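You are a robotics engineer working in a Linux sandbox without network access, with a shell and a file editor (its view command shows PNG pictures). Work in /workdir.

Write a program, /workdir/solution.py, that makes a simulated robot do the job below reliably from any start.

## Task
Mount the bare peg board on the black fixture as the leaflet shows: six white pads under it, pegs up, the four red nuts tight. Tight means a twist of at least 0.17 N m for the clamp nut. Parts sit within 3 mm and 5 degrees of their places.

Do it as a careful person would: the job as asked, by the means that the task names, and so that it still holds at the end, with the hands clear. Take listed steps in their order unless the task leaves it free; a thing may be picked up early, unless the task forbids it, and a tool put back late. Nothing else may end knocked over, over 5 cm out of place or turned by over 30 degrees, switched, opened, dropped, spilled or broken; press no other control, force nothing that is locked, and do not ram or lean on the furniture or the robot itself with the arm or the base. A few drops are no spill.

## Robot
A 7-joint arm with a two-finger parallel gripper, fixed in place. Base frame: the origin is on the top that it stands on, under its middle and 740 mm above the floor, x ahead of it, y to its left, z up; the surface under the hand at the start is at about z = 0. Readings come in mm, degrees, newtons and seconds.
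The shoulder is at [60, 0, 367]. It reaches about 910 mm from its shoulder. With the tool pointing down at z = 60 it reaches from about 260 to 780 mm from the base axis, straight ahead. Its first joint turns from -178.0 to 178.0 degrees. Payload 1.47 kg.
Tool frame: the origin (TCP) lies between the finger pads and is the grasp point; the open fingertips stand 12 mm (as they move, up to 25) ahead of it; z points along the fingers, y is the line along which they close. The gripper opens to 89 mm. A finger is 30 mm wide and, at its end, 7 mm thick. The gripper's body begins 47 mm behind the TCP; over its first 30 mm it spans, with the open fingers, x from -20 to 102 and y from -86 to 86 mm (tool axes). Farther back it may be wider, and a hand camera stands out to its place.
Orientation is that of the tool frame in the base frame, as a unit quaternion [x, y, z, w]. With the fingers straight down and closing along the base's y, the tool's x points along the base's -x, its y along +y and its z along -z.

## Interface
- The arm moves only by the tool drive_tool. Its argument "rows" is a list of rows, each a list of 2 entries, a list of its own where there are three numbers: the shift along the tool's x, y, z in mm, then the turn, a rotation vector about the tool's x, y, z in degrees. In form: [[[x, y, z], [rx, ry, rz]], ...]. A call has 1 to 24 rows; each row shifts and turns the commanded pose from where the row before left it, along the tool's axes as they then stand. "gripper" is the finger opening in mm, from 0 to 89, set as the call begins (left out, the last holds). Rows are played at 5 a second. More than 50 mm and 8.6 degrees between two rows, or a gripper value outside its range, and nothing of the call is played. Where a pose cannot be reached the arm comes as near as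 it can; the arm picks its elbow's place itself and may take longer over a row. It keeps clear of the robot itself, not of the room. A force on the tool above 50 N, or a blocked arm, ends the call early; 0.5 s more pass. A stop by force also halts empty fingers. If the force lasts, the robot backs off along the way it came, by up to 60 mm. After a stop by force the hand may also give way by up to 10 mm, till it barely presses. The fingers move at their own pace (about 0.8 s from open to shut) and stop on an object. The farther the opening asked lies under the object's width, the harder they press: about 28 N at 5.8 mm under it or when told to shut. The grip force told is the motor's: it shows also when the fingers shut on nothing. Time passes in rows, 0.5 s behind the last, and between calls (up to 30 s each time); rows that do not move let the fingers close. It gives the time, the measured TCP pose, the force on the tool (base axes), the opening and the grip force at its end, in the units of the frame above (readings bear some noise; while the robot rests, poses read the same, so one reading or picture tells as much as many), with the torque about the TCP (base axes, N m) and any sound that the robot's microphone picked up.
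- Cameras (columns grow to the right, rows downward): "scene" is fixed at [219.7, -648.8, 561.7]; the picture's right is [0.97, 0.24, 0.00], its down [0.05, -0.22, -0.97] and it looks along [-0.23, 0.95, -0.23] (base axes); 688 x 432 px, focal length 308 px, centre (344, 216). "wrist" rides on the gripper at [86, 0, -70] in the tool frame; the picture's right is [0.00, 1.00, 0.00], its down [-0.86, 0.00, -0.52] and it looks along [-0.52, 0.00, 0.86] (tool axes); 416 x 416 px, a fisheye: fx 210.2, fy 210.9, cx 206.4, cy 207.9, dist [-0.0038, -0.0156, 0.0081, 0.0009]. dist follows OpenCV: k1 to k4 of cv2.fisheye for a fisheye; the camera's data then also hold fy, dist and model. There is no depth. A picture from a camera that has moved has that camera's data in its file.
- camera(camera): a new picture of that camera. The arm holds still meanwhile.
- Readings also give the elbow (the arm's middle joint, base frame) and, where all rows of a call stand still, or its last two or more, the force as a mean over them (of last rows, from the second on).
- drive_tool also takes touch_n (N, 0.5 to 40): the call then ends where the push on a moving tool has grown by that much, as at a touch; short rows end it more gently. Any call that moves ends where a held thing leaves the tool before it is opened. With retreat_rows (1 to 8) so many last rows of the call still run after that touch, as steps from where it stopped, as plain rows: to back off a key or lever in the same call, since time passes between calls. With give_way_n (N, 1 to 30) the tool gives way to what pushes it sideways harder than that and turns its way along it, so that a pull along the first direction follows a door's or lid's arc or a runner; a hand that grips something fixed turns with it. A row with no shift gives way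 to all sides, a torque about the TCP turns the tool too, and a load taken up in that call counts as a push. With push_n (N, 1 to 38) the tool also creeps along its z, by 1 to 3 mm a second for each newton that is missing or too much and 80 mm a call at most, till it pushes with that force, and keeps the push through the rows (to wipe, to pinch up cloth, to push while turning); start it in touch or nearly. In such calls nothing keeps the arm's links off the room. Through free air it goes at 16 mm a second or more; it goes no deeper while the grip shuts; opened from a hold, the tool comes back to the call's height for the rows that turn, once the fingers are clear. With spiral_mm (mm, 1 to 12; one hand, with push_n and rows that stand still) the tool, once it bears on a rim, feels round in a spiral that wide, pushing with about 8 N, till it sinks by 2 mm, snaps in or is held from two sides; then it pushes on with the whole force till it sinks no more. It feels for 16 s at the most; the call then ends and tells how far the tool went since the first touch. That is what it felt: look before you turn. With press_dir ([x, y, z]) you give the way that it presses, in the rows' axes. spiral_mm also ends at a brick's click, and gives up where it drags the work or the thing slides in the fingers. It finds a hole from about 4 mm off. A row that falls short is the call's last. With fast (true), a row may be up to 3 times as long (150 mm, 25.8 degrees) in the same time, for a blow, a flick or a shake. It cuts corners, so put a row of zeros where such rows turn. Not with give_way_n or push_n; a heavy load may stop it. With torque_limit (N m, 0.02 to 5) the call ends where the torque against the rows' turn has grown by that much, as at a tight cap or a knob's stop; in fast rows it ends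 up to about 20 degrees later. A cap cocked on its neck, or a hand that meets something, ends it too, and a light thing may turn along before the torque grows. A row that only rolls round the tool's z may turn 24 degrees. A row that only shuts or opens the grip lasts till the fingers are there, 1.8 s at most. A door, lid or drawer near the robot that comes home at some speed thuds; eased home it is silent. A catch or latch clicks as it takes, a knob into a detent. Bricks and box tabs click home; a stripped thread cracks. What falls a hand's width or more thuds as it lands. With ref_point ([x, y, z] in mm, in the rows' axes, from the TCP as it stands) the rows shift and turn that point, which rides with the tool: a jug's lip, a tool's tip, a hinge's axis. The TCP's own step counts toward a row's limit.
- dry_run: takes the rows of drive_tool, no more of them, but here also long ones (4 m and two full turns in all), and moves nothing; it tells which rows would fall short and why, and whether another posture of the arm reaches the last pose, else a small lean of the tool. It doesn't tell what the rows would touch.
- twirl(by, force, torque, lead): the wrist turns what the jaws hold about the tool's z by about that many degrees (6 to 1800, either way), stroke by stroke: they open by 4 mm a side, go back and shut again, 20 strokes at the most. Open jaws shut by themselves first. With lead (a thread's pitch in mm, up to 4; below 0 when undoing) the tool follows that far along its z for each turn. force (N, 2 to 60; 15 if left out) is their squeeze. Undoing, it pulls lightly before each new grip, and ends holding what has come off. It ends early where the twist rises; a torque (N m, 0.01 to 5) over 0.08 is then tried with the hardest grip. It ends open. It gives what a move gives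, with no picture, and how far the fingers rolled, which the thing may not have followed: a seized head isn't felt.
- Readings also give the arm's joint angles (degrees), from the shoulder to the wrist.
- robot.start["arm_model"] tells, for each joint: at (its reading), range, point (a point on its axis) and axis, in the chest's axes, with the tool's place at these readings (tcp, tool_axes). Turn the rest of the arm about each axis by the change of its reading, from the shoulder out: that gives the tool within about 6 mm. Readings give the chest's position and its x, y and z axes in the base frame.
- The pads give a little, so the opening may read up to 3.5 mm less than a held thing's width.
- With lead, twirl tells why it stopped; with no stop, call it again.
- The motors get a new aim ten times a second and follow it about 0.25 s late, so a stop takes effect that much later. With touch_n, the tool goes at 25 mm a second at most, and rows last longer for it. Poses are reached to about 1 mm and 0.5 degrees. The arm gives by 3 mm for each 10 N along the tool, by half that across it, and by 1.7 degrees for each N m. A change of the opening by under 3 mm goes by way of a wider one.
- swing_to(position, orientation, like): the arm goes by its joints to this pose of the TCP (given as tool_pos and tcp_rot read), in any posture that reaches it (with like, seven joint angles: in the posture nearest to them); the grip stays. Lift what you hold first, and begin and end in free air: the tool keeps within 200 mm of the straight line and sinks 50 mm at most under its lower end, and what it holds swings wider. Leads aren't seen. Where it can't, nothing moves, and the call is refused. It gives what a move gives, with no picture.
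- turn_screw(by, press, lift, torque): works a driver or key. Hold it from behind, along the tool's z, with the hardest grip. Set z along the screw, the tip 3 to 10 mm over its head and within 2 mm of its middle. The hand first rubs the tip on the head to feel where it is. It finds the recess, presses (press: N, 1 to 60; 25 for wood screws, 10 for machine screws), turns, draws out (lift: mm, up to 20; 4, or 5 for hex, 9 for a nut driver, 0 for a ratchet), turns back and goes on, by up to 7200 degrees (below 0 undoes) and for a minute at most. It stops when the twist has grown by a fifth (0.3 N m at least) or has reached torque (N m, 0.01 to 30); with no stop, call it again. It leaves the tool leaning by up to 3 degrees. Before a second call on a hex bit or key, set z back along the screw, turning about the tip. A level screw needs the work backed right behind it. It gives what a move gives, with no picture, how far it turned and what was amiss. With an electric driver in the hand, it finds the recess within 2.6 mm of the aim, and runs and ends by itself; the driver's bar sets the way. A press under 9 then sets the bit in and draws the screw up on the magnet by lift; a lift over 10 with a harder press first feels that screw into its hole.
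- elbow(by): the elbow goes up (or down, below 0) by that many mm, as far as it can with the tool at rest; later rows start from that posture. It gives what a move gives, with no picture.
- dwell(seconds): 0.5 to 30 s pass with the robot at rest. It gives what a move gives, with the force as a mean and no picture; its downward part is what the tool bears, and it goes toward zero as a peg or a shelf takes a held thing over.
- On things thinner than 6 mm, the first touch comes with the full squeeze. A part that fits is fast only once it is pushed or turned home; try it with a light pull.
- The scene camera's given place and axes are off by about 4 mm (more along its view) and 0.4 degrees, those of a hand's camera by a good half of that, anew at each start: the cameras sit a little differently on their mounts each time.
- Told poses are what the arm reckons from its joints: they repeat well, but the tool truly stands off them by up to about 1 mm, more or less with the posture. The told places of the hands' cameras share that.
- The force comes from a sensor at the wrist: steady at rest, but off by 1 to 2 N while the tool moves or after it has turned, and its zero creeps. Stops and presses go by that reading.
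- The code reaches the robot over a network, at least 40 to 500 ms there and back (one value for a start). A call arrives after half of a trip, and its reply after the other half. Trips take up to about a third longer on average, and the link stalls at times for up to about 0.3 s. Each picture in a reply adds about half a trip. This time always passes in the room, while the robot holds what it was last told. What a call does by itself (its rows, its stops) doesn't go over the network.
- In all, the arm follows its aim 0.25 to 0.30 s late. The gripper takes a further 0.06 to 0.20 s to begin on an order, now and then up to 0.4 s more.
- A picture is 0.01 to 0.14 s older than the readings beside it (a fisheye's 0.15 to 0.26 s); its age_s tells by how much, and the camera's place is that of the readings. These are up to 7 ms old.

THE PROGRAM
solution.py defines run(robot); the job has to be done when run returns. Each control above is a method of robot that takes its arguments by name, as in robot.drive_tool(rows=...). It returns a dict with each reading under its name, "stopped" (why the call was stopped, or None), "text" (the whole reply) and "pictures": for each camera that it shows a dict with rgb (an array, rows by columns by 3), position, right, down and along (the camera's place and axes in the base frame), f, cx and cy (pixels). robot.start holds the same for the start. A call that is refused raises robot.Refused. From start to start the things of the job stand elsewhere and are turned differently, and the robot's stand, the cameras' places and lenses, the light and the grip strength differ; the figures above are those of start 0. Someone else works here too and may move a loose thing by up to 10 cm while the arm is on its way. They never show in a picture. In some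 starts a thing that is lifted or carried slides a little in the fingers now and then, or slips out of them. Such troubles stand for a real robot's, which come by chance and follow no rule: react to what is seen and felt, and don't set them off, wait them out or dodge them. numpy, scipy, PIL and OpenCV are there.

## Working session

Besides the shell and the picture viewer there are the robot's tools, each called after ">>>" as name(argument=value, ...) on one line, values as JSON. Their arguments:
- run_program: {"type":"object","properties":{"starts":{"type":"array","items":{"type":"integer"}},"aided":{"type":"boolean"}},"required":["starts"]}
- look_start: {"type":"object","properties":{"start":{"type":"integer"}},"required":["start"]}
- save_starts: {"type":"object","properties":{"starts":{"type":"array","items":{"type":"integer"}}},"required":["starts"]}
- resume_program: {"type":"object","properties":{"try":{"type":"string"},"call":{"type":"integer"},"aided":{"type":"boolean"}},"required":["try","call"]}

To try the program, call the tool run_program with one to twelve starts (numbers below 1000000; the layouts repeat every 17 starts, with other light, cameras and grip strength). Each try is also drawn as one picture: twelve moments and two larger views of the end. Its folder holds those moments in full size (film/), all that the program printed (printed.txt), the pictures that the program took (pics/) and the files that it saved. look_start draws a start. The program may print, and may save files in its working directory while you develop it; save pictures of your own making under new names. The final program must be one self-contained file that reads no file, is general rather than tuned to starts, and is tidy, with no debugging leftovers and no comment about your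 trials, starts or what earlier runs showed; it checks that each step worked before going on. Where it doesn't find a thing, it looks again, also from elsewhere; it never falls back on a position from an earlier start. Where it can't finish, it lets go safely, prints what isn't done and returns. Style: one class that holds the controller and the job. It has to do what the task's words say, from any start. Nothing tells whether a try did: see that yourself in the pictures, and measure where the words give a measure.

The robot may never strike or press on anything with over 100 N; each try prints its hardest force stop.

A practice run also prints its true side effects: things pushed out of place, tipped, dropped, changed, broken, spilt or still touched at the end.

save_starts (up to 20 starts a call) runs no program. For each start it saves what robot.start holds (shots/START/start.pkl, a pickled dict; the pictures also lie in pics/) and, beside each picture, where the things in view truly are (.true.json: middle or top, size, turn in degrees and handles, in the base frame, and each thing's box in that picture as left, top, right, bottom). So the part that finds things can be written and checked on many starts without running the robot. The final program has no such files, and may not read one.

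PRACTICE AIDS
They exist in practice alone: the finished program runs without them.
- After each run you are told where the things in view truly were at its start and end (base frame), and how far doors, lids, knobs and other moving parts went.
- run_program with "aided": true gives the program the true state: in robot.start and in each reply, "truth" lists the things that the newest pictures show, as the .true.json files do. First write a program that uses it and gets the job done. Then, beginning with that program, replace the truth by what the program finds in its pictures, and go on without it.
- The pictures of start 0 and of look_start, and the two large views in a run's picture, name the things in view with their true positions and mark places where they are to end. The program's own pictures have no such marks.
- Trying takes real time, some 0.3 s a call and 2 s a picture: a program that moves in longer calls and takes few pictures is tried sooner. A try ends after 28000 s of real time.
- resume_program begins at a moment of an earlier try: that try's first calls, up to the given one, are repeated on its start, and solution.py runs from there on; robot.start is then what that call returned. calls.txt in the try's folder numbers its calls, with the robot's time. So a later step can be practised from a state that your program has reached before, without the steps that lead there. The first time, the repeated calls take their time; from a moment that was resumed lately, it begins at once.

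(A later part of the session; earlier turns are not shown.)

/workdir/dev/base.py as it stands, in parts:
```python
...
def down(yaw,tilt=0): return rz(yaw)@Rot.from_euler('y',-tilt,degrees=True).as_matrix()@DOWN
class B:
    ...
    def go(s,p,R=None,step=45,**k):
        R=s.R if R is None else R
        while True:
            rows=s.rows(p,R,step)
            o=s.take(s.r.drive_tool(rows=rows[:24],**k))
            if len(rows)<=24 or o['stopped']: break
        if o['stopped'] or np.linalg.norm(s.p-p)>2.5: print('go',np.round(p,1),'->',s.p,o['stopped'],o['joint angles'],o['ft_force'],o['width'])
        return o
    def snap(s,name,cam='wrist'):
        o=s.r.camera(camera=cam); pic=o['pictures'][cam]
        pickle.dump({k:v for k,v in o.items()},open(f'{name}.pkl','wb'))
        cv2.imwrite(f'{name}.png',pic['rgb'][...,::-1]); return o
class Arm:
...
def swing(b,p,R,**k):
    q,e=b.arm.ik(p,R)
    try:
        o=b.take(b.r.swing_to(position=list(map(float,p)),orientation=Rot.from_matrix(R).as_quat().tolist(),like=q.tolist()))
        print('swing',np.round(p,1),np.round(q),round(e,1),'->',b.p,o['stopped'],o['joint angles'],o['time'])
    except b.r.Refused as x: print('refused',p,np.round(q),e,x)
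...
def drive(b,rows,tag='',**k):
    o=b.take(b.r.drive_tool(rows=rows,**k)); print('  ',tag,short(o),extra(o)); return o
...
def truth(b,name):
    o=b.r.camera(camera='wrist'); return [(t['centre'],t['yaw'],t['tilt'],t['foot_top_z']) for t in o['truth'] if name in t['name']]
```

>>> run_program(starts=[3], aided=true)

```text
start 3: the program ran to its end; ended at 133 s after 93 calls; force stops 0; side effects: none; picture: runs/006_start3/film.png
truly, at the start (base frame, mm): spacer pad middle [245.0, 177.0, 7.0], turned 24.0 degrees; spacer pad middle [253.0, 422.0, 7.0], turned -4.0 degrees; spacer pad middle [424.0, 140.0, 7.0], turned 91.0 degrees; spacer pad middle [262.0, 274.0, 7.0], turned 40.0 degrees; spacer pad middle [123.0, 230.0, 7.0], turned -161.0 degrees; spacer pad middle [255.0, 365.0, 7.0], turned -158.0 degrees; bare peg board middle [685.0, 290.0, 47.0], turned 0.0 degrees; clamp nut middle [338.0, 174.0, 8.0], turned -78.0 degrees; clamp nut middle [544.0, 278.0, 8.0], turned 126.0 degrees; clamp nut middle [185.0, 222.0, 8.0], turned 117.0 degrees; clamp nut middle [604.0, 314.0, 8.0], turned -112.0 degrees; fixture leaflet middle [550.0, 540.0, 133.0], turned -1.0 degrees; four-stud bridge middle [20.0, 335.0, 12.0], turned 0.0 degrees; brown led block middle [20.0, 215.0, 13.0], turned 0.0 degrees
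truly, at the end (base frame, mm): spacer pad middle [245.0, 177.0, 7.0], turned 24.0 degrees; spacer pad middle [253.0, 422.0, 7.0], turned -4.0 degrees; spacer pad middle [424.0, 140.0, 7.0], turned 91.0 degrees; spacer pad middle [262.0, 274.0, 7.0], turned 40.0 degrees; spacer pad middle [123.0, 230.0, 7.0], turned -161.0 degrees; spacer pad middle [255.0, 365.0, 7.0], turned -158.0 degrees; bare peg board middle [689.0, 294.0, 47.0], turned 0.0 degrees; clamp nut middle [338.0, 174.0, 8.0], turned -78.0 degrees; clamp nut middle [544.0, 278.0, 8.0], turned 126.0 degrees; clamp nut middle [185.0, 222.0, 8.0], turned 117.0 degrees; clamp nut middle [604.0, 314.0, 8.0], turned -112.0 degrees; fixture leaflet middle [550.0, 540.0, 133.0], turned -1.0 degrees
92.0, 47.0], 0.0, 0, [43.0, 50.0])]
   down t=89.9 p=[703.0, 292.5, 74.3] F=[-3.1, -0.9, 13.1] M=[-0.14, 0.11, -0.02] w=27.7 g=2.0 stop=None ['mean force: [-3.23, -0.95, 12.94]']
   open t=91.9 p=[702.9, 292.5, 73.9] F=[0.1, -0.2, 0.1] M=[0.03, 0.01, 0.01] w=39.5 g=0.0 stop=None ['mean force: [0.07, 0.12, 0.31]']
    t=92.7 p=[699.4, 291.9, 82.7] F=[0.0, 0.0, 0.1] M=[-0.01, 0.01, 0.01] w=39.5 g=0.0 stop=None []
--- 0 14 68 58 [689.0, 292.0, 47.0]
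   probe t=100.2 p=[688.9, 306.1, 66.7] F=[-0.1, -0.2, 0.4] M=[0.04, 0.03, 0.0] w=67.6 g=0.3 stop=stopped in row 23: the force on the tool []
    t=101.0 p=[688.9, 306.2, 66.7] F=[0.1, 0.0, 0.4] M=[0.01, 0.06, 0.01] w=67.6 g=0.1 stop=None []
   close t=103.0 p=[689.4, 306.2, 68.8] F=[0.4, 0.7, 2.2] M=[0.04, -0.04, 0.01] w=59.3 g=2.6 stop=None ['mean force: [0.28, 0.44, 1.6]']
   lift t=104.8 p=[688.6, 305.6, 70.5] F=[-0.1, -0.4, 0.2] M=[0.05, -0.02, 0.01] w=57.8 g=0.1 stop=stopped in row 6: the held thing left th []
[([688.0, 291.0, 47.0], 0.0, 0, [43.0, 50.0])]
   down t=108.4 p=[691.1, 306.8, 68.3] F=[-3.3, -1.3, 12.1] M=[-0.08, 0.17, 0.0] w=59.3 g=3.3 stop=None ['mean force: [-3.41, -1.23, 12.07]']
   open t=110.6 p=[691.0, 306.6, 68.1] F=[-0.3, 0.1, 0.0] M=[-0.03, -0.04, 0.01] w=68.0 g=0.1 stop=None ['mean force: [-0.14, -0.13, 0.39]']
    t=111.5 p=[688.7, 305.8, 78.2] F=[0.2, 0.0, 0.3] M=[0.0, 0.01, 0.01] w=67.6 g=0.0 stop=None []
--- 14 14 68 58 [690.0, 293.0, 47.0]
   probe t=118.7 p=[703.9, 307.5, 66.6] F=[-0.2, 0.0, 1.0] M=[-0.01, 0.01, 0.01] w=68.0 g=0.1 stop=stopped in row 24: the force on the tool []
    t=119.5 p=[703.9, 307.5, 66.6] F=[-0.2, 0.1, 0.4] M=[-0.02, 0.01, 0.01] w=68.0 g=0.0 stop=None []
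   close t=121.5 p=[704.0, 307.7, 68.9] F=[0.2, 1.0, 2.6] M=[0.03, -0.02, 0.0] w=58.9 g=1.9 stop=None ['mean force: [0.19, 0.65, 2.09]']
   lift t=125.6 p=[703.5, 307.4, 79.2] F=[-0.1, 0.1, -0.2] M=[-0.03, -0.02, -0.01] w=58.1 g=0.0 stop=None ['mean force: [-0.04, 0.07, 0.07]']
[([689.0, 292.0, 47.0], 0.0, 0, [43.0, 50.0])]
   down t=129.2 p=[704.7, 307.0, 68.9] F=[-0.1, -0.4, 3.0] M=[-0.08, 0.05, 0.0] w=59.3 g=2.1 stop=None ['mean force: [-0.39, -0.43, 3.17]']
   open t=130.8 p=[703.7, 307.1, 66.6] F=[-0.1, -0.1, 0.5] M=[0.01, -0.01, 0.0] w=67.6 g=0.1 stop=None ['mean force: [0.02, -0.24, 1.17]']
    t=131.7 p=[704.6, 307.1, 87.8] F=[0.0, 0.1, 0.7] M=[-0.02, -0.02, 0.0] w=67.6 g=0.1 stop=None []
go [600 290 200] -> [598.3 289.4 197.4] None [28.6, 34.9, -0.4, 90.0, 0.2, 55.3, 28.1] [-0.5, 0.1, -0.9] 67.6
```

```bash
cd /workdir; grep -vE "^ +t=|open|down" $(ls -d runs/* | tail -1)/printed.txt | cut -c1-170
```

```text
swing [600 290 200] [28. 35.  0. 90.  0. 55. 28.] 0.0 -> [600.4 290.  200.1] None [28.7, 35.0, -0.7, 89.6, 0.7, 55.5, 27.8] 3.8
--- 0 0 40 31 [685.0, 290.0, 47.0]
   probe t=9.9 p=[684.9, 289.5, 71.4] F=[-0.3, -0.3, 0.2] M=[0.04, -0.01, 0.01] w=39.1 g=0.0 stop=stopped in row 12: the force on the tool []
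   close t=13.5 p=[684.5, 289.3, 72.3] F=[-0.5, 0.6, 2.2] M=[0.02, 0.01, 0.01] w=31.2 g=0.7 stop=None ['mean force: [-0.5, 0.26, 1.53]']
   lift t=17.6 p=[684.0, 288.9, 82.7] F=[-0.2, 0.0, -0.2] M=[0.0, -0.03, 0.01] w=30.4 g=0.0 stop=None ['mean force: [-0.05, 0.09, 0.02]']
[([685.0, 288.0, 47.0], 0.0, 0, [43.0, 50.0])]
--- 0 0 40 29 [685.0, 291.0, 47.0]
   probe t=28.8 p=[685.2, 290.9, 71.5] F=[-0.1, 0.2, 0.0] M=[-0.02, 0.0, -0.01] w=39.9 g=0.1 stop=stopped in row 13: the force on the tool []
   close t=31.5 p=[685.6, 291.2, 72.4] F=[-0.2, -0.3, 0.4] M=[0.0, -0.02, 0.0] w=31.2 g=3.6 stop=None ['mean force: [-0.2, -0.03, 0.41]']
   lift t=35.6 p=[685.2, 291.5, 83.5] F=[0.3, 0.3, -0.6] M=[-0.05, 0.05, 0.0] w=31.2 g=4.2 stop=None ['mean force: [0.12, 0.21, -0.58]']
[([685.0, 291.0, 58.0], 0.0, 0, [54.0, 62.0])]
--- 14 0 40 31 [685.0, 291.0, 47.0]
   probe t=46.9 p=[699.5, 291.2, 71.5] F=[0.2, -0.1, 0.1] M=[0.04, 0.01, -0.01] w=39.5 g=0.4 stop=stopped in row 14: the force on the tool []
   close t=49.9 p=[699.4, 291.3, 72.1] F=[0.0, -0.1, 1.4] M=[0.07, -0.04, -0.01] w=31.2 g=0.1 stop=None ['mean force: [0.07, -0.01, 0.91]']
   lift t=54.0 p=[699.4, 291.0, 83.8] F=[0.2, -0.3, -0.3] M=[0.02, 0.03, -0.01] w=30.8 g=0.1 stop=None ['mean force: [0.11, -0.08, -0.18]']
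[([684.0, 291.0, 47.0], 0.0, 0, [43.0, 50.0])]
--- 14 0 40 29 [684.0, 291.0, 47.0]
   probe t=65.0 p=[697.7, 290.8, 71.4] F=[0.0, 0.2, 0.6] M=[-0.03, 0.02, 0.0] w=39.9 g=0.1 stop=stopped in row 13: the force on the tool []
   close t=68.2 p=[698.2, 291.2, 73.3] F=[-0.3, -0.3, 2.5] M=[0.01, 0.03, 0.0] w=30.0 g=1.6 stop=None ['mean force: [-0.2, -0.16, 1.68]']
   lift t=69.8 p=[697.7, 291.2, 74.2] F=[0.1, 0.1, 0.1] M=[-0.01, 0.01, 0.0] w=28.9 g=0.0 stop=stopped in row 5: the held thing left th []
[([684.0, 291.0, 47.0], 0.0, 0, [43.0, 50.0])]
--- 14 0 40 27 [685.0, 292.0, 47.0]
   probe t=81.4 p=[700.2, 291.7, 71.4] F=[0.2, -0.3, 0.6] M=[0.03, 0.07, 0.01] w=39.5 g=0.0 stop=stopped in row 14: the force on the tool []
   close t=84.5 p=[700.7, 291.9, 74.2] F=[0.5, 0.2, 2.7] M=[-0.03, -0.03, -0.01] w=28.5 g=2.5 stop=None ['mean force: [0.26, 0.07, 2.05]']
   lift t=86.2 p=[699.4, 291.7, 74.9] F=[0.2, 0.1, 0.2] M=[-0.01, 0.02, 0.0] w=27.0 g=0.1 stop=stopped in row 6: the held thing left th []
[([685.0, 292.0, 47.0], 0.0, 0, [43.0, 50.0])]
--- 0 14 68 58 [689.0, 292.0, 47.0]
   probe t=100.2 p=[688.9, 306.1, 66.7] F=[-0.1, -0.2, 0.4] M=[0.04, 0.03, 0.0] w=67.6 g=0.3 stop=stopped in row 23: the force on the tool []
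   close t=103.0 p=[689.4, 306.2, 68.8] F=[0.4, 0.7, 2.2] M=[0.04, -0.04, 0.01] w=59.3 g=2.6 stop=None ['mean force: [0.28, 0.44, 1.6]']
   lift t=104.8 p=[688.6, 305.6, 70.5] F=[-0.1, -0.4, 0.2] M=[0.05, -0.02, 0.01] w=57.8 g=0.1 stop=stopped in row 6: the held thing left th []
[([688.0, 291.0, 47.0], 0.0, 0, [43.0, 50.0])]
--- 14 14 68 58 [690.0, 293.0, 47.0]
   probe t=118.7 p=[703.9, 307.5, 66.6] F=[-0.2, 0.0, 1.0] M=[-0.01, 0.01, 0.01] w=68.0 g=0.1 stop=stopped in row 24: the force on the tool []
   close t=121.5 p=[704.0, 307.7, 68.9] F=[0.2, 1.0, 2.6] M=[0.03, -0.02, 0.0] w=58.9 g=1.9 stop=None ['mean force: [0.19, 0.65, 2.09]']
   lift t=125.6 p=[703.5, 307.4, 79.2] F=[-0.1, 0.1, -0.2] M=[-0.03, -0.02, -0.01] w=58.1 g=0.0 stop=None ['mean force: [-0.04, 0.07, 0.07]']
[([689.0, 292.0, 47.0], 0.0, 0, [43.0, 50.0])]
go [600 290 200] -> [598.3 289.4 197.4] None [28.6, 34.9, -0.4, 90.0, 0.2, 55.3, 28.1] [-0.5, 0.1, -0.9] 67.6
```

```bash
cd /workdir; cat dev/base.py > solution.py; cat >> solution.py <<'E'
def vmove(b,d,n,tag='',rest=0,**k):
    return drive(b,[[(b.R.T@np.array(d,float)/n).tolist(),[0,0,0]]]*n+[Z]*rest,tag,**k)
def run(robot):
    b=B(robot); b.arm=Arm(robot.start)
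    swing(b,[600,290,200],down(180,-35))
    k=0
    for th,dx,wc in [(35,0,31),(35,0,0),(45,0,0),(25,0,0),(35,-28,0),(35,-56,0),(35,-84,0)]:
        c=truth(b,'board')[0][0]
        print('---',th,dx,wc,c)
        R=down(180,-th); off=R@[-15,0,24.4]; t=np.tan(np.radians(th))
        p=np.array([c[0]+dx-(1/t-t)*1.5,c[1],43])-off
        b.go(p+[0,0,30],R,gripper=44); b.go(p+[0,0,7],R); b.snap(f'a{k}')
        vmove(b,[0,0,-10],20,'probe',touch_n=1.5); print('   corner',b.p+b.R@[-15,0,23.6])
        vmove(b,[0,0,1],1)
        drive(b,[Z]*6,'close',gripper=wc); b.snap(f'c{k}')
        z0=b.p[2]
        vmove(b,[0,0,20],10,'lift',5); print(truth(b,'board')); b.snap(f'l{k}')
        vmove(b,[-80,0,0],2,'shake');vmove(b,[80,0,0],2,'shake',3); print(truth(b,'board'))
        vmove(b,[0,0,z0-b.p[2]],20,'down',touch_n=3);drive(b,[Z]*4,'open',gripper=44)
        vmove(b,[0,0,20],4);k+=1
    b.go([600,290,200])
E
```

```text
(no output)
```

>>> run_program(starts=[3], aided=true)

```text
start 3: the program ran to its end; ended at 175 s after 121 calls; force stops 0; side effects: none; picture: runs/007_start3/film.png
truly, at the start (base frame, mm): spacer pad middle [245.0, 177.0, 7.0], turned 24.0 degrees; spacer pad middle [253.0, 422.0, 7.0], turned -4.0 degrees; spacer pad middle [424.0, 140.0, 7.0], turned 91.0 degrees; spacer pad middle [262.0, 274.0, 7.0], turned 40.0 degrees; spacer pad middle [123.0, 230.0, 7.0], turned -161.0 degrees; spacer pad middle [255.0, 365.0, 7.0], turned -158.0 degrees; bare peg board middle [685.0, 290.0, 47.0], turned 0.0 degrees; clamp nut middle [338.0, 174.0, 8.0], turned -78.0 degrees; clamp nut middle [544.0, 278.0, 8.0], turned 126.0 degrees; clamp nut middle [185.0, 222.0, 8.0], turned 117.0 degrees; clamp nut middle [604.0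, 314.0, 8.0], turned -112.0 degrees; fixture leaflet middle [550.0, 540.0, 133.0], turned -1.0 degrees; four-stud bridge middle [20.0, 335.0, 12.0], turned 0.0 degrees; brown led block middle [20.0, 215.0, 13.0], turned 0.0 degrees
truly, at the end (base frame, mm): spacer pad middle [245.0, 177.0, 7.0], turned 24.0 degrees; spacer pad middle [253.0, 422.0, 7.0], turned -4.0 degrees; spacer pad middle [424.0, 140.0, 7.0], turned 91.0 degrees; spacer pad middle [262.0, 274.0, 7.0], turned 40.0 degrees; spacer pad middle [123.0, 230.0, 7.0], turned -161.0 degrees; spacer pad middle [255.0, 365.0, 7.0], turned -158.0 degrees; bare peg board middle [618.0, 291.0, 45.0], turned -7.0 degrees; clamp nut middle [338.0, 174.0, 8.0], turned -78.0 degrees; clamp nut middle [544.0, 278.0, 8.0], turned 126.0 degrees; clamp nut middle [185.0, 222.0, 8.0], turned 117.0 degrees; clamp nut middle [604.0, 314.0, 8.0], turned -112.0 degrees; fixture leaflet middle [550.0, 540.0, 133.0], turned -1.0 degrees
5.0]
   probe t=131.7 p=[559.5, 290.6, 68.7] F=[0.3, 0.0, -0.2] M=[0.01, 0.02, 0.0] w=43.7 g=0.0 stop=None []
   corner [560.76009527 290.57119517  40.76487283]
    t=132.5 p=[559.3, 290.3, 69.5] F=[0.1, 0.0, -0.3] M=[0.0, -0.02, 0.01] w=43.7 g=0.1 stop=None []
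   close t=134.9 p=[559.2, 290.3, 69.4] F=[0.1, 0.1, -0.1] M=[0.0, 0.0, 0.0] w=0.0 g=14.2 stop=None ['mean force: [0.06, 0.03, -0.17]']
   lift t=138.6 p=[558.6, 290.1, 88.9] F=[-0.2, -0.1, -0.3] M=[0.01, -0.06, 0.01] w=0.0 g=14.0 stop=None ['mean force: [0.01, -0.03, -0.12]']
[([618.0, 291.0, 45.0], -7.0, 14, [12.0, 78.0])]
   shake t=139.8 p=[479.0, 290.2, 89.2] F=[-0.1, 0.2, -0.3] M=[-0.04, -0.03, -0.02] w=0.0 g=14.3 stop=None []
   shake t=141.4 p=[558.9, 289.7, 89.2] F=[0.1, -0.1, 0.0] M=[0.01, 0.0, 0.01] w=0.0 g=13.6 stop=None ['mean force: [0.61, 0.32, -0.22]']
[([618.0, 291.0, 45.0], -7.0, 14, [12.0, 78.0])]
   down t=146.1 p=[558.2, 290.5, 68.5] F=[-0.1, 0.3, 0.1] M=[-0.03, 0.0, -0.02] w=0.0 g=14.2 stop=None []
   open t=148.0 p=[558.2, 290.5, 68.5] F=[-0.1, 0.4, 0.3] M=[-0.05, 0.01, -0.03] w=43.7 g=0.0 stop=None ['mean force: [-0.03, 0.15, 0.1]']
    t=149.4 p=[557.7, 290.4, 88.5] F=[0.3, -0.2, 0.1] M=[0.02, 0.04, 0.01] w=43.7 g=0.1 stop=None []
--- 35 -84 0 [618.0, 291.0, 45.0]
   probe t=156.2 p=[530.2, 292.1, 68.1] F=[0.3, -0.2, 0.1] M=[0.02, 0.03, 0.0] w=43.7 g=0.0 stop=None []
   corner [531.58345436 292.12857617  40.17071004]
    t=157.0 p=[530.4, 291.9, 69.2] F=[0.3, 0.2, -0.1] M=[-0.03, 0.03, -0.03] w=43.7 g=0.1 stop=None []
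   close t=159.4 p=[531.3, 292.1, 69.1] F=[0.3, 0.4, 0.0] M=[-0.06, 0.04, -0.04] w=0.0 g=16.9 stop=None ['mean force: [0.17, 0.07, -0.08]']
   lift t=163.1 p=[531.3, 292.0, 88.8] F=[-0.2, 0.0, -0.1] M=[0.01, -0.03, 0.0] w=0.0 g=16.4 stop=None ['mean force: [0.11, -0.05, -0.04]']
[([618.0, 291.0, 45.0], -7.0, 14, [12.0, 78.0])]
   shake t=164.5 p=[451.8, 291.7, 89.9] F=[0.1, 0.3, -0.1] M=[-0.03, 0.01, -0.02] w=0.0 g=17.2 stop=None []
   shake t=166.0 p=[531.8, 291.7, 88.7] F=[0.2, 0.2, 0.0] M=[-0.03, 0.03, -0.02] w=0.0 g=16.7 stop=None ['mean force: [0.46, 0.28, -0.13]']
[([618.0, 291.0, 45.0], -7.0, 14, [12.0, 78.0])]
   down t=170.7 p=[530.8, 291.8, 68.7] F=[0.1, -0.2, 0.2] M=[0.03, 0.02, 0.02] w=0.0 g=16.6 stop=None []
   open t=172.7 p=[530.8, 291.7, 68.9] F=[-0.1, -0.1, 0.0] M=[0.01, -0.01, 0.01] w=43.7 g=0.1 stop=None ['mean force: [0.06, -0.18, 0.04]']
    t=174.1 p=[530.3, 291.5, 88.3] F=[-0.2, -0.2, -0.5] M=[0.03, -0.06, 0.01] w=43.7 g=0.1 stop=None []
```

```bash
cd /workdir; grep -vE "^ +t=|open|down|shake" $(ls -d runs/* | tail -1)/printed.txt | cut -c1-170
```

```text
swing [600 290 200] [ 28.  24.   0. 116. -63.  18.  86.] 0.0 -> [600.3 290.3 199.8] None [28.8, 24.5, -0.4, 115.6, -63.2, 17.7, 86.1] 4.9
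--- 35 0 31 [685.0, 290.0, 47.0]
   probe t=11.0 p=[682.2, 290.4, 72.9] F=[0.0, 0.1, 0.5] M=[-0.02, 0.0, -0.02] w=44.5 g=0.0 stop=stopped in row 15: the force on the tool []
   corner [683.53008364 290.50814625  44.96831223]
   close t=13.9 p=[682.2, 290.2, 74.0] F=[0.1, 0.1, 0.2] M=[0.03, 0.0, -0.01] w=38.0 g=16.6 stop=None ['mean force: [-0.01, -0.03, 0.2]']
   lift t=17.6 p=[682.6, 289.8, 93.7] F=[-0.1, 0.2, -0.5] M=[-0.03, 0.01, -0.03] w=38.0 g=17.2 stop=None ['mean force: [-0.06, 0.13, -0.56]']
[([685.0, 290.0, 66.0], 0.0, 0, [63.0, 70.0])]
[([685.0, 290.0, 66.0], 0.0, 0, [62.0, 70.0])]
--- 35 0 0 [685.0, 291.0, 47.0]
go [682.2 291.   78.6] -> [683.7 291.6  81.7] None [30.6, 51.1, -8.5, 92.9, -64.9, 9.7, 89.1] [0.3, 0.5, 0.0] 44.1
   probe t=33.5 p=[682.7, 291.9, 72.7] F=[0.3, 0.2, 0.2] M=[-0.03, 0.04, -0.02] w=44.1 g=0.2 stop=stopped in row 15: the force on the tool []
   corner [684.08341352 291.88571187  44.77069706]
   close t=36.4 p=[682.7, 291.9, 73.7] F=[0.0, 0.1, 0.0] M=[-0.03, 0.01, -0.01] w=38.0 g=22.0 stop=None ['mean force: [0.07, 0.1, 0.17]']
   lift t=40.1 p=[683.2, 291.3, 93.7] F=[-0.1, 0.1, -0.7] M=[-0.02, -0.02, -0.02] w=38.0 g=22.4 stop=None ['mean force: [0.03, 0.23, -0.71]']
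[([685.0, 291.0, 67.0], 0.0, 0, [63.0, 70.0])]
[([685.0, 291.0, 67.0], 0.0, 0, [63.0, 70.0])]
--- 45 0 0 [685.0, 292.0, 47.0]
   probe t=57.7 p=[678.3, 293.7, 72.2] F=[0.2, 0.1, 0.3] M=[-0.01, 0.01, -0.01] w=44.1 g=0.0 stop=stopped in row 13: the force on the tool []
   corner [684.22225602 293.64494143  44.87082416]
   close t=60.7 p=[678.4, 293.6, 73.2] F=[0.0, -0.2, 0.1] M=[0.04, 0.01, 0.02] w=38.0 g=21.8 stop=None ['mean force: [0.08, -0.04, 0.11]']
   lift t=64.3 p=[678.4, 293.8, 92.7] F=[0.2, -0.1, -1.0] M=[0.01, -0.01, 0.01] w=38.0 g=22.1 stop=None ['mean force: [0.21, -0.01, -0.82]']
[([685.0, 294.0, 66.0], 0.0, 0, [63.0, 70.0])]
[([685.0, 293.0, 66.0], 0.0, 0, [63.0, 70.0])]
--- 25 0 0 [686.0, 294.0, 47.0]
   probe t=80.8 p=[686.3, 295.2, 72.5] F=[0.1, 0.0, 0.1] M=[0.0, 0.0, 0.01] w=44.1 g=0.1 stop=stopped in row 14: the force on the tool []
   corner [682.65891885 295.2         44.77451483]
   close t=83.8 p=[686.4, 295.2, 74.0] F=[-0.1, -0.4, 0.8] M=[-0.01, 0.0, -0.01] w=38.0 g=21.8 stop=None ['mean force: [0.18, -0.11, 0.39]']
   lift t=87.5 p=[686.6, 295.3, 92.9] F=[0.0, -0.4, -0.8] M=[0.05, 0.0, 0.03] w=38.0 g=21.7 stop=None ['mean force: [-0.09, -0.06, -0.7]']
[([686.0, 295.0, 65.0], 0.0, 0, [62.0, 69.0])]
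[([615.0, 299.0, 44.0], 0.0, 15, [12.0, 76.0])]
--- 35 -28 0 [618.0, 291.0, 45.0]
   probe t=106.0 p=[587.4, 291.2, 68.1] F=[-0.2, -0.2, 0.0] M=[0.02, -0.03, 0.02] w=44.1 g=0.1 stop=None []
   corner [588.60680338 291.07749722  40.1627736 ]
   close t=109.2 p=[587.3, 291.2, 69.2] F=[-0.2, 0.3, 0.0] M=[-0.04, -0.02, -0.03] w=0.0 g=16.2 stop=None ['mean force: [-0.16, 0.09, 0.0]']
   lift t=112.8 p=[587.3, 290.8, 88.2] F=[-0.5, -0.2, -0.3] M=[0.02, -0.08, 0.02] w=0.0 g=15.8 stop=None ['mean force: [-0.2, -0.07, -0.22]']
[([618.0, 291.0, 45.0], -7.0, 14, [12.0, 78.0])]
[([618.0, 291.0, 45.0], -7.0, 14, [12.0, 78.0])]
--- 35 -56 0 [618.0, 291.0, 45.0]
   probe t=131.7 p=[559.5, 290.6, 68.7] F=[0.3, 0.0, -0.2] M=[0.01, 0.02, 0.0] w=43.7 g=0.0 stop=None []
   corner [560.76009527 290.57119517  40.76487283]
   close t=134.9 p=[559.2, 290.3, 69.4] F=[0.1, 0.1, -0.1] M=[0.0, 0.0, 0.0] w=0.0 g=14.2 stop=None ['mean force: [0.06, 0.03, -0.17]']
   lift t=138.6 p=[558.6, 290.1, 88.9] F=[-0.2, -0.1, -0.3] M=[0.01, -0.06, 0.01] w=0.0 g=14.0 stop=None ['mean force: [0.01, -0.03, -0.12]']
[([618.0, 291.0, 45.0], -7.0, 14, [12.0, 78.0])]
[([618.0, 291.0, 45.0], -7.0, 14, [12.0, 78.0])]
--- 35 -84 0 [618.0, 291.0, 45.0]
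   probe t=156.2 p=[530.2, 292.1, 68.1] F=[0.3, -0.2, 0.1] M=[0.02, 0.03, 0.0] w=43.7 g=0.0 stop=None []
   corner [531.58345436 292.12857617  40.17071004]
   close t=159.4 p=[531.3, 292.1, 69.1] F=[0.3, 0.4, 0.0] M=[-0.06, 0.04, -0.04] w=0.0 g=16.9 stop=None ['mean force: [0.17, 0.07, -0.08]']
   lift t=163.1 p=[531.3, 292.0, 88.8] F=[-0.2, 0.0, -0.1] M=[0.01, -0.03, 0.0] w=0.0 g=16.4 stop=None ['mean force: [0.11, -0.05, -0.04]']
[([618.0, 291.0, 45.0], -7.0, 14, [12.0, 78.0])]
[([618.0, 291.0, 45.0], -7.0, 14, [12.0, 78.0])]
```

```bash
cd /workdir; cat >> dev/base.py <<'E'
def vmove(b,d,n,tag='',rest=0,**k):
    return drive(b,[[(b.R.T@np.array(d,float)/n).tolist(),[0,0,0]]]*n+[Z]*rest,tag,**k)
E
cat dev/base.py > solution.py; cat >> solution.py <<'E'
def run(robot):
    b=B(robot); b.arm=Arm(robot.start)
    swing(b,[600,290,200],down(180,-35))
    k=0
    for th,dx,wc,deep in [(35,0,0,0),(45,0,0,0),(40,-28,0,0),(40,-56,0,0),(40,-84,0,1),(30,-84,0,1)]:
        c=truth(b,'board')[0][0]
        print('---',th,dx,wc,c)
        R=down(180,-th); off=R@[-15,0,24.4]; t=np.tan(np.radians(th))
        p=np.array([c[0]+dx-(1/t-t)*(3 if deep else 1),c[1],45])-off
        b.go(p+[0,0,30],R,gripper=44); b.go(p+[0,0,5],R); b.snap(f'a{k}')
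        vmove(b,[0,0,-14],24,'probe',touch_n=1.0); print('   corner',b.p+b.R@[-15,0,23.6])
        drive(b,[Z]*6,'close',gripper=wc); b.snap(f'c{k}')
        z0=b.p[2]
        vmove(b,[0,0,10],10,'lift',5); print(truth(b,'board')); b.snap(f'l{k}')
        vmove(b,[0,0,30],1,'jerk up');vmove(b,[0,0,-30],1,'jerk dn');vmove(b,[0,20,0],1,'shake');vmove(b,[0,-20,0],1,'shake');vmove(b,[-20,0,0],1,'shake');vmove(b,[20,0,0],1,'shake',3); print(truth(b,'board'))
        vmove(b,[0,0,z0-b.p[2]],20,'down',touch_n=3);drive(b,[Z]*4,'open',gripper=44)
        vmove(b,[0,0,20],4);k+=1
    b.go([600,290,200])
E
```

```text
(no output)
```

>>> run_program(starts=[3], aided=true)

```text
start 3: the program ran to its end; ended at 166 s after 122 calls; force stops 0; side effects: none; picture: runs/008_start3/film.png
truly, at the start (base frame, mm): spacer pad middle [245.0, 177.0, 7.0], turned 24.0 degrees; spacer pad middle [253.0, 422.0, 7.0], turned -4.0 degrees; spacer pad middle [424.0, 140.0, 7.0], turned 91.0 degrees; spacer pad middle [262.0, 274.0, 7.0], turned 40.0 degrees; spacer pad middle [123.0, 230.0, 7.0], turned -161.0 degrees; spacer pad middle [255.0, 365.0, 7.0], turned -158.0 degrees; bare peg board middle [685.0, 290.0, 47.0], turned 0.0 degrees; clamp nut middle [338.0, 174.0, 8.0], turned -78.0 degrees; clamp nut middle [544.0, 278.0, 8.0], turned 126.0 degrees; clamp nut middle [185.0, 222.0, 8.0], turned 117.0 degrees; clamp nut middle [604.0, 314.0, 8.0], turned -112.0 degrees; fixture leaflet middle [550.0, 540.0, 133.0], turned -1.0 degrees; four-stud bridge middle [20.0, 335.0, 12.0], turned 0.0 degrees; brown led block middle [20.0, 215.0, 13.0], turned 0.0 degrees
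truly, at the end (base frame, mm): spacer pad middle [245.0, 177.0, 7.0], turned 24.0 degrees; spacer pad middle [253.0, 422.0, 7.0], turned -4.0 degrees; spacer pad middle [424.0, 140.0, 7.0], turned 91.0 degrees; spacer pad middle [262.0, 274.0, 7.0], turned 40.0 degrees; spacer pad middle [123.0, 230.0, 7.0], turned -161.0 degrees; spacer pad middle [255.0, 365.0, 7.0], turned -158.0 degrees; bare peg board middle [686.0, 290.0, 47.0], turned 0.0 degrees; clamp nut middle [338.0, 174.0, 8.0], turned -78.0 degrees; clamp nut middle [544.0, 278.0, 8.0], turned 126.0 degrees; clamp nut middle [185.0, 222.0, 8.0], turned 117.0 degrees; clamp nut middle [604.0, 314.0, 8.0], turned -112.0 degrees; fixture leaflet middle [550.0, 540.0, 133.0], turned -1.0 degrees
shake t=127.8 p=[593.8, 309.7, 77.1] F=[-0.6, -0.2, -0.7] M=[0.02, -0.02, 0.01] w=38.0 g=21.6 stop=None []
   shake t=128.8 p=[594.2, 288.2, 76.6] F=[0.2, -0.4, -0.4] M=[0.04, 0.09, 0.03] w=38.0 g=22.3 stop=None []
   shake t=129.5 p=[574.0, 288.3, 77.6] F=[0.2, 0.1, -0.8] M=[-0.02, 0.06, -0.02] w=38.0 g=22.5 stop=None []
   shake t=130.9 p=[593.5, 289.3, 77.0] F=[0.1, -0.1, -0.6] M=[0.02, 0.06, 0.01] w=38.0 g=21.8 stop=None ['mean force: [0.29, 0.04, -0.59]']
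[([684.0, 290.0, 54.0], 0.0, 2, [46.0, 61.0])]
   down t=135.6 p=[594.4, 290.0, 67.6] F=[0.1, 0.1, 0.9] M=[-0.04, -0.07, 0.01] w=38.0 g=21.7 stop=None []
   open t=137.2 p=[594.3, 289.5, 66.9] F=[0.1, 0.1, 0.1] M=[-0.01, 0.01, 0.01] w=44.1 g=0.1 stop=None ['mean force: [0.01, 0.16, 0.15]']
    t=138.6 p=[594.3, 289.4, 87.0] F=[-0.3, 0.1, 0.2] M=[-0.02, -0.02, -0.01] w=44.5 g=0.1 stop=None []
--- 30 -84 0 [684.0, 290.0, 47.0]
   probe t=145.6 p=[597.2, 289.6, 67.5] F=[0.0, 0.1, 0.5] M=[0.0, 0.04, 0.0] w=44.5 g=0.0 stop=stopped in row 22: the force on the tool []
   corner [596.14073113 289.62012946  39.55652949]
   close t=147.8 p=[597.3, 289.4, 68.1] F=[0.0, 0.3, 0.4] M=[-0.08, -0.05, 0.0] w=38.0 g=21.9 stop=None ['mean force: [0.22, 0.08, 0.59]']
   lift t=151.4 p=[597.3, 289.3, 78.0] F=[0.1, 0.2, -0.7] M=[-0.02, 0.06, -0.02] w=38.0 g=21.8 stop=None ['mean force: [0.13, 0.17, -0.69]']
[([685.0, 290.0, 56.0], 0.0, 0, [53.0, 60.0])]
   jerk up t=152.6 p=[597.1, 289.5, 108.0] F=[0.1, 0.4, -0.7] M=[-0.06, 0.06, -0.03] w=38.0 g=22.1 stop=None []
   jerk dn t=153.5 p=[597.4, 288.8, 77.7] F=[0.2, 0.6, -0.6] M=[-0.08, 0.08, -0.05] w=38.0 g=21.9 stop=None []
   shake t=154.3 p=[597.2, 309.2, 78.1] F=[0.3, 0.2, -0.7] M=[-0.03, 0.09, -0.01] w=38.0 g=22.1 stop=None []
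   shake t=155.2 p=[597.3, 289.5, 78.1] F=[0.3, 0.2, -0.5] M=[-0.03, 0.11, -0.02] w=38.0 g=21.6 stop=None []
   shake t=156.0 p=[578.1, 287.7, 78.6] F=[0.6, 0.0, -0.6] M=[-0.02, 0.13, -0.01] w=38.0 g=21.7 stop=None []
   shake t=157.4 p=[597.1, 289.4, 77.6] F=[0.1, 0.4, -0.4] M=[-0.06, 0.1, -0.03] w=38.0 g=22.3 stop=None ['mean force: [0.41, 0.29, -0.73]']
[([685.0, 290.0, 56.0], 0.0, 0, [52.0, 60.0])]
   down t=162.0 p=[598.1, 289.4, 69.0] F=[0.0, 0.1, -0.4] M=[-0.02, 0.08, -0.01] w=38.0 g=22.4 stop=None []
   open t=163.6 p=[598.1, 289.4, 69.0] F=[-0.1, 0.0, -0.1] M=[0.01, -0.02, 0.0] w=44.5 g=0.0 stop=None ['mean force: [-0.11, -0.04, -0.03]']
    t=165.0 p=[598.0, 289.6, 88.8] F=[-0.2, -0.2, 0.1] M=[0.02, -0.02, 0.0] w=44.5 g=0.0 stop=None []
```

```bash
cd /workdir; grep -vE "^ +t=|open|down|shake|jerk" $(ls -d runs/* | tail -1)/printed.txt | cut -c1-150
```

```text
swing [600 290 200] [ 28.  24.   0. 116. -63.  18.  86.] 0.0 -> [599.6 290.1 199.7] None [28.5, 24.4, 0.0, 115.7, -63.5, 17.8, 86.1] 4.9
--- 35 0 0 [685.0, 290.0, 47.0]
   probe t=10.8 p=[682.8, 290.0, 72.9] F=[-0.1, 0.0, 0.3] M=[0.0, 0.0, 0.0] w=44.5 g=0.0 stop=stopped in row 12: the force on the tool []
   corner [683.88338006 290.02482649  44.95745768]
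   close t=12.9 p=[683.2, 290.0, 73.6] F=[-0.6, -0.7, 2.9] M=[-0.09, -0.03, 0.04] w=38.0 g=21.5 stop=None ['mean force: [-0.09, -0.35, 1.9]']
   lift t=17.4 p=[683.3, 289.2, 82.3] F=[-0.2, -0.2, -0.6] M=[0.02, -0.02, 0.01] w=38.0 g=21.6 stop=None ['mean force: [-0.05, -0.09, -0.54]']
[([685.0, 289.0, 56.0], 0.0, 0, [52.0, 59.0])]
[([685.0, 290.0, 56.0], 0.0, 0, [52.0, 60.0])]
--- 45 0 0 [685.0, 290.0, 47.0]
   probe t=37.8 p=[678.6, 289.8, 72.3] F=[0.3, 0.0, 0.4] M=[0.0, 0.01, 0.02] w=44.1 g=0.2 stop=stopped in row 12: the force on the tool []
   corner [684.81625702 289.91973016  45.03640131]
   close t=40.0 p=[678.9, 289.7, 72.8] F=[0.3, 0.3, 2.8] M=[-0.1, 0.05, -0.05] w=38.0 g=22.0 stop=None ['mean force: [0.06, -0.1, 2.07]']
   lift t=43.7 p=[678.5, 289.4, 82.1] F=[0.0, 0.0, -0.7] M=[0.0, 0.0, 0.0] w=38.0 g=22.3 stop=None ['mean force: [0.13, 0.08, -0.66]']
[([684.0, 290.0, 56.0], 0.0, 0, [52.0, 60.0])]
[([685.0, 290.0, 56.0], 0.0, 0, [52.0, 59.0])]
--- 40 -28 0 [685.0, 290.0, 47.0]
   probe t=64.4 p=[651.9, 289.9, 72.6] F=[-0.3, 0.3, 0.5] M=[-0.03, -0.02, -0.02] w=44.1 g=0.1 stop=stopped in row 12: the force on the tool []
   corner [655.64332395 289.91198794  44.88813644]
   close t=66.6 p=[652.2, 289.9, 73.1] F=[0.5, 0.0, 2.5] M=[-0.08, -0.08, -0.05] w=38.0 g=21.6 stop=None ['mean force: [-0.29, 0.07, 2.04]']
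   lift t=70.3 p=[651.7, 289.5, 82.1] F=[0.0, 0.2, -0.5] M=[-0.02, 0.03, -0.02] w=38.0 g=21.9 stop=None ['mean force: [-0.06, 0.19, -0.73]']
[([685.0, 289.0, 56.0], 0.0, 0, [52.0, 60.0])]
[([684.0, 290.0, 56.0], 0.0, 0, [51.0, 60.0])]
--- 40 -56 0 [685.0, 290.0, 47.0]
go [624.5 290.   78.3] -> [622.4 289.9  76.8] None [49.7, 48.5, -27.4, 101.8, -91.1, 2.7, 127.4] [-0.8, -0.8, -0.9] 44.1
   probe t=91.5 p=[622.9, 290.6, 72.7] F=[-0.1, -0.3, 0.5] M=[0.04, 0.01, 0.03] w=44.1 g=0.0 stop=stopped in row 12: the force on the tool []
   corner [626.46748497 290.47265241  44.96524142]
   close t=93.5 p=[623.1, 290.6, 73.2] F=[-0.2, 1.1, 2.7] M=[-0.05, 0.02, 0.01] w=38.0 g=21.8 stop=None ['mean force: [-0.22, 0.66, 2.14]']
   lift t=97.2 p=[622.0, 290.3, 82.0] F=[-0.1, 0.1, -0.5] M=[-0.01, 0.05, -0.02] w=38.0 g=22.0 stop=None ['mean force: [-0.01, 0.04, -0.62]']
[([684.0, 290.0, 55.0], 0.0, 0, [51.0, 59.0])]
[([685.0, 290.0, 56.0], 0.0, 0, [52.0, 60.0])]
--- 40 -84 0 [685.0, 290.0, 47.0]
   probe t=119.0 p=[594.9, 289.2, 66.7] F=[0.3, 0.2, 0.5] M=[-0.01, 0.04, -0.02] w=44.1 g=0.6 stop=stopped in row 22: the force on the tool []
   corner [598.5720268  289.28509213  38.97872697]
   close t=121.1 p=[594.3, 289.6, 67.0] F=[-0.1, -0.2, 0.3] M=[0.03, 0.02, 0.0] w=38.0 g=21.2 stop=None ['mean force: [0.16, -0.1, 0.23]']
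   lift t=124.8 p=[594.2, 289.2, 76.8] F=[-0.1, -0.1, -0.5] M=[0.01, 0.05, 0.0] w=38.0 g=21.7 stop=None ['mean force: [0.09, 0.0, -0.63]']
[([684.0, 289.0, 56.0], 0.0, 0, [53.0, 60.0])]
[([684.0, 290.0, 54.0], 0.0, 2, [46.0, 61.0])]
--- 30 -84 0 [684.0, 290.0, 47.0]
   probe t=145.6 p=[597.2, 289.6, 67.5] F=[0.0, 0.1, 0.5] M=[0.0, 0.04, 0.0] w=44.5 g=0.0 stop=stopped in row 22: the force on the tool []
   corner [596.14073113 289.62012946  39.55652949]
   close t=147.8 p=[597.3, 289.4, 68.1] F=[0.0, 0.3, 0.4] M=[-0.08, -0.05, 0.0] w=38.0 g=21.9 stop=None ['mean force: [0.22, 0.08, 0.59]']
   lift t=151.4 p=[597.3, 289.3, 78.0] F=[0.1, 0.2, -0.7] M=[-0.02, 0.06, -0.02] w=38.0 g=21.8 stop=None ['mean force: [0.13, 0.17, -0.69]']
[([685.0, 290.0, 56.0], 0.0, 0, [53.0, 60.0])]
[([685.0, 290.0, 56.0], 0.0, 0, [52.0, 60.0])]
```

```bash
cd /workdir; cat dev/base.py > solution.py; cat >> solution.py <<'E'
def wrap(a,m=360): return (a+m/2)%m-m/2
def fine(b,p,R):
    for i in range(3):
        b.go(p,R)
        if np.linalg.norm((b.p-p)[:2])<0.3: break
    print('   fine',i,np.round(b.p-p,1))
def run(robot):
    b=B(robot); b.arm=Arm(robot.start)
    T=robot.start['truth']
    pads=[t for t in T if t['name']=='spacer pad']; bd=[t for t in T if 'board' in t['name']][0]
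    F=np.array([bd['centre'][0]-275,bd['centre'][1]])
    swing(b,[400,250,200],down(180))
    offs=[(0,0),(0,0),(0,0),(1,0),(0,2),(-3,0)]
    for k,(t,s) in enumerate(zip(pads,[(28,0),(-28,0),(84,56),(84,-56),(-84,56),(-84,-56)])):
        x,y,_=t['centre']; az=np.degrees(np.arctan2(y,x-60))
        yaw=az+180+wrap(t['yaw']+90-az-180,60)
        print('--- pad',k,x,y,yaw)
        b.go([x,y,90],down(yaw),gripper=48); b.go([x,y,50]); b.snap(f'p{k}a'); b.go([x,y,26.5])
        drive(b,[Z]*5,'close',gripper=0); b.snap(f'p{k}b')
        b.go([x,y,80])
        g=F+s+offs[k]; top=23.3 if k<2 else 38.7
        R=down(210)
        b.go([g[0],g[1],80],R); fine(b,np.array([g[0],g[1],top+26.5+3]),R); b.snap(f'p{k}c')
        o=vmove(b,[0,0,-8],12,'enter',touch_n=2)
        if o['stopped']:
            o=drive(b,[Z]*3,'spiral',push_n=8,spiral_mm=4)
        o=vmove(b,[0,0,36-b.p[2]],20,'seat',touch_n=6)
        drive(b,[Z]*3,'open',gripper=42); b.snap(f'p{k}d'); print(truth(b,'pad'))
        b.go([b.p[0],b.p[1],90])
    b.go([380,290,130],down(180),gripper=89); b.snap('pads')
    swing(b,[600,290,200],down(180,-25))
    c=bd['centre'];th=25
    R=down(180,-th); off=R@[-15,0,24.4]; t=np.tan(np.radians(th))
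    p=np.array([c[0]-84-(1/t-t)*3.4,c[1],45])-off
    b.go(p+[0,0,30],R,gripper=44); fine(b,p+[0,0,5],R); b.snap('b0')
    vmove(b,[0,0,-14],24,'probe',touch_n=1.0); print('   corner',b.p+b.R@[-15,0,23.6])
    drive(b,[Z]*6,'close',gripper=0); b.snap('b1'); p=b.p.copy()
    vmove(b,[0,0,12],6,'lift',3); print(truth(b,'board'))
    b.go(p+[-275,0,12],R,step=15); print(b.o['joint angles']); fine(b,p+[-275,0,2],R); b.snap('b2'); print(truth(b,'board'))
    vmove(b,[0,0,-28],24,'lower',touch_n=3); b.snap('b3'); print(truth(b,'board'))
    drive(b,[Z]*3,'open',gripper=44); vmove(b,[0,0,30],6); print(truth(b,'board'))
    b.go(b.p+[0,0,70]); b.snap('b4')
    swing(b,[400,250,200],down(180))
    b.go([380,290,130],down(180),gripper=89); b.snap('b5')
E
```

```text
(no output)
```

>>> run_program(starts=[3], aided=true)

```text
start 3: the program ran to its end; ended at 232 s after 141 calls; force stops 1, the hardest at 50 N; side effects: none; picture: runs/009_start3/film.png
truly, at the start (base frame, mm): spacer pad middle [245.0, 177.0, 7.0], turned 24.0 degrees; spacer pad middle [253.0, 422.0, 7.0], turned -4.0 degrees; spacer pad middle [424.0, 140.0, 7.0], turned 91.0 degrees; spacer pad middle [262.0, 274.0, 7.0], turned 40.0 degrees; spacer pad middle [123.0, 230.0, 7.0], turned -161.0 degrees; spacer pad middle [255.0, 365.0, 7.0], turned -158.0 degrees; bare peg board middle [685.0, 290.0, 47.0], turned 0.0 degrees; clamp nut middle [338.0, 174.0, 8.0], turned -78.0 degrees; clamp nut middle [544.0, 278.0, 8.0], turned 126.0 degrees; clamp nut middle [185.0, 222.0, 8.0], turned 117.0 degrees; clamp nut middle [604.0, 314.0, 8.0], turned -112.0 degrees; fixture leaflet middle [550.0, 540.0, 133.0], turned -1.0 degrees; four-stud bridge middle [20.0, 335.0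, 12.0], turned 0.0 degrees; brown led block middle [20.0, 215.0, 13.0], turned 0.0 degrees
truly, at the end (base frame, mm): spacer pad middle [438.0, 290.0, 19.0], turned 0.0 degrees; spacer pad middle [209.0, 481.0, 7.0], turned -5.0 degrees; spacer pad middle [494.0, 346.0, 19.0], turned 120.0 degrees; spacer pad middle [275.0, 270.0, 7.0], turned 46.0 degrees; spacer pad middle [123.0, 230.0, 7.0], turned -161.0 degrees; spacer pad middle [326.0, 234.0, 19.0], turned 180.0 degrees; bare peg board middle [411.0, 290.0, 26.0], turned 0.0 degrees; clamp nut middle [338.0, 174.0, 8.0], turned -78.0 degrees; clamp nut middle [544.0, 278.0, 8.0], turned 126.0 degrees; clamp nut middle [185.0, 222.0, 8.0], turned 117.0 degrees; clamp nut middle [604.0, 314.0, 8.0], turned -112.0 degrees; fixture leaflet middle [550.0, 540.0, 133.0], turned -1.0 degrees; four-stud bridge middle [20.0, 335.0, 12.0], turned 0.0 degrees; brown led block middle [20.0, 215.0, 13.0], turned 0.0 degrees; three-stud bridge middle [-35.0, 320.0, 12.0], turned 0.0 degrees; three-stud bridge middle [-35.0, 215.0, 12.0], turned 0.0 degrees
 the first touch: [1.9, -0.3, -26.7]', 'stops so far: 1, the hardest at 50 N']
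   seat t=194.7 p=[325.6, 234.1, 38.5] F=[-0.1, 0.2, 0.6] M=[-0.03, -0.01, 0.0] w=30.8 g=21.7 stop=stopped in row 19: the force on the tool ['stops so far: 1, the hardest at 50 N']
   open t=196.2 p=[325.6, 234.1, 38.4] F=[-0.1, 0.1, -0.2] M=[-0.01, -0.02, 0.0] w=42.2 g=0.1 stop=None ['mean force: [-0.02, -0.04, 0.06]', 'stops so far: 1, the hardest at 50 N']
[([438.0, 290.0, 19.0], 0.0, 0, [12.0, 26.0]), ([209.0, 481.0, 7.0], -5.0, 0, [0.0, 14.0]), ([494.0, 346.0, 19.0], 120.0, 0, [12.0, 26.0]), ([275.0, 270.0, 7.0], 46.0, 0, [0.0, 14.0]), ([123.0, 230.0, 7.0], -161.0, 0, [0.0, 14.0]), ([326.0, 234.0, 19.0], 180.0, 0, [12.0, 26.0])]
swing [600 290 200] [ 30.  25.   0. 113. -32.  23.  57.] 0.0 -> [600.3 290.4 200.4] None [29.3, 25.2, 0.3, 112.8, -31.4, 23.2, 56.6] 200.3
   fine 0 [-0.1 -0.1 -0.1]
   probe t=207.4 p=[599.4, 289.8, 68.5] F=[0.0, 0.1, 0.5] M=[0.01, 0.02, 0.0] w=43.7 g=0.5 stop=stopped in row 21: the force on the tool ['stops so far: 1, the hardest at 50 N']
   corner [595.75887338 289.69482525  40.77472029]
   close t=209.6 p=[599.6, 290.2, 69.2] F=[-0.4, -0.1, 2.5] M=[-0.01, -0.04, -0.02] w=38.0 g=22.4 stop=None ['mean force: [-0.33, -0.02, 2.1]', 'stops so far: 1, the hardest at 50 N']
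   lift t=212.1 p=[598.8, 289.9, 79.7] F=[-0.2, 0.1, -0.6] M=[-0.02, 0.03, -0.02] w=38.0 g=22.2 stop=None ['mean force: [0.11, 0.02, -0.51]', 'stops so far: 1, the hardest at 50 N']
[([685.0, 289.0, 57.0], 0.0, 0, [53.0, 61.0])]
go [324.6 290.2  81.2] -> [325.8 289.   83.3] None [105.2, 28.5, -55.5, 150.0, -56.3, -3.2, 112.9] [0.2, 0.2, -0.4] 38.0
[105.2, 28.5, -55.5, 150.0, -56.3, -3.2, 112.9]
   fine 1 [ 0.1 -0.2  0.6]
[([410.0, 290.0, 49.0], 0.0, 0, [45.0, 53.0])]
   lower t=223.2 p=[325.0, 290.2, 48.5] F=[0.0, -0.1, 0.6] M=[-0.08, 0.06, 0.0] w=38.0 g=21.3 stop=stopped in row 21: the force on the tool ['stops so far: 1, the hardest at 50 N']
[([411.0, 290.0, 26.0], 0.0, 0, [22.0, 29.0])]
   open t=224.9 p=[325.0, 290.2, 48.4] F=[0.1, 0.2, 0.2] M=[-0.04, 0.02, -0.01] w=44.5 g=0.1 stop=None ['mean force: [0.06, 0.09, 0.27]', 'stops so far: 1, the hardest at 50 N']
    t=226.7 p=[324.3, 290.0, 78.0] F=[-0.1, 0.0, 0.1] M=[0.0, -0.01, 0.0] w=44.5 g=0.0 stop=None ['stops so far: 1, the hardest at 50 N']
[([411.0, 290.0, 26.0], 0.0, 0, [22.0, 29.0])]
swing [400 250 200] [ 36.   2.   0. 137.   0.  40.  36.] 0.0 -> [400.7 250.1 200.7] None [37.8, 2.6, -1.4, 136.8, 0.0, 40.8, 36.3] 230.3
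```

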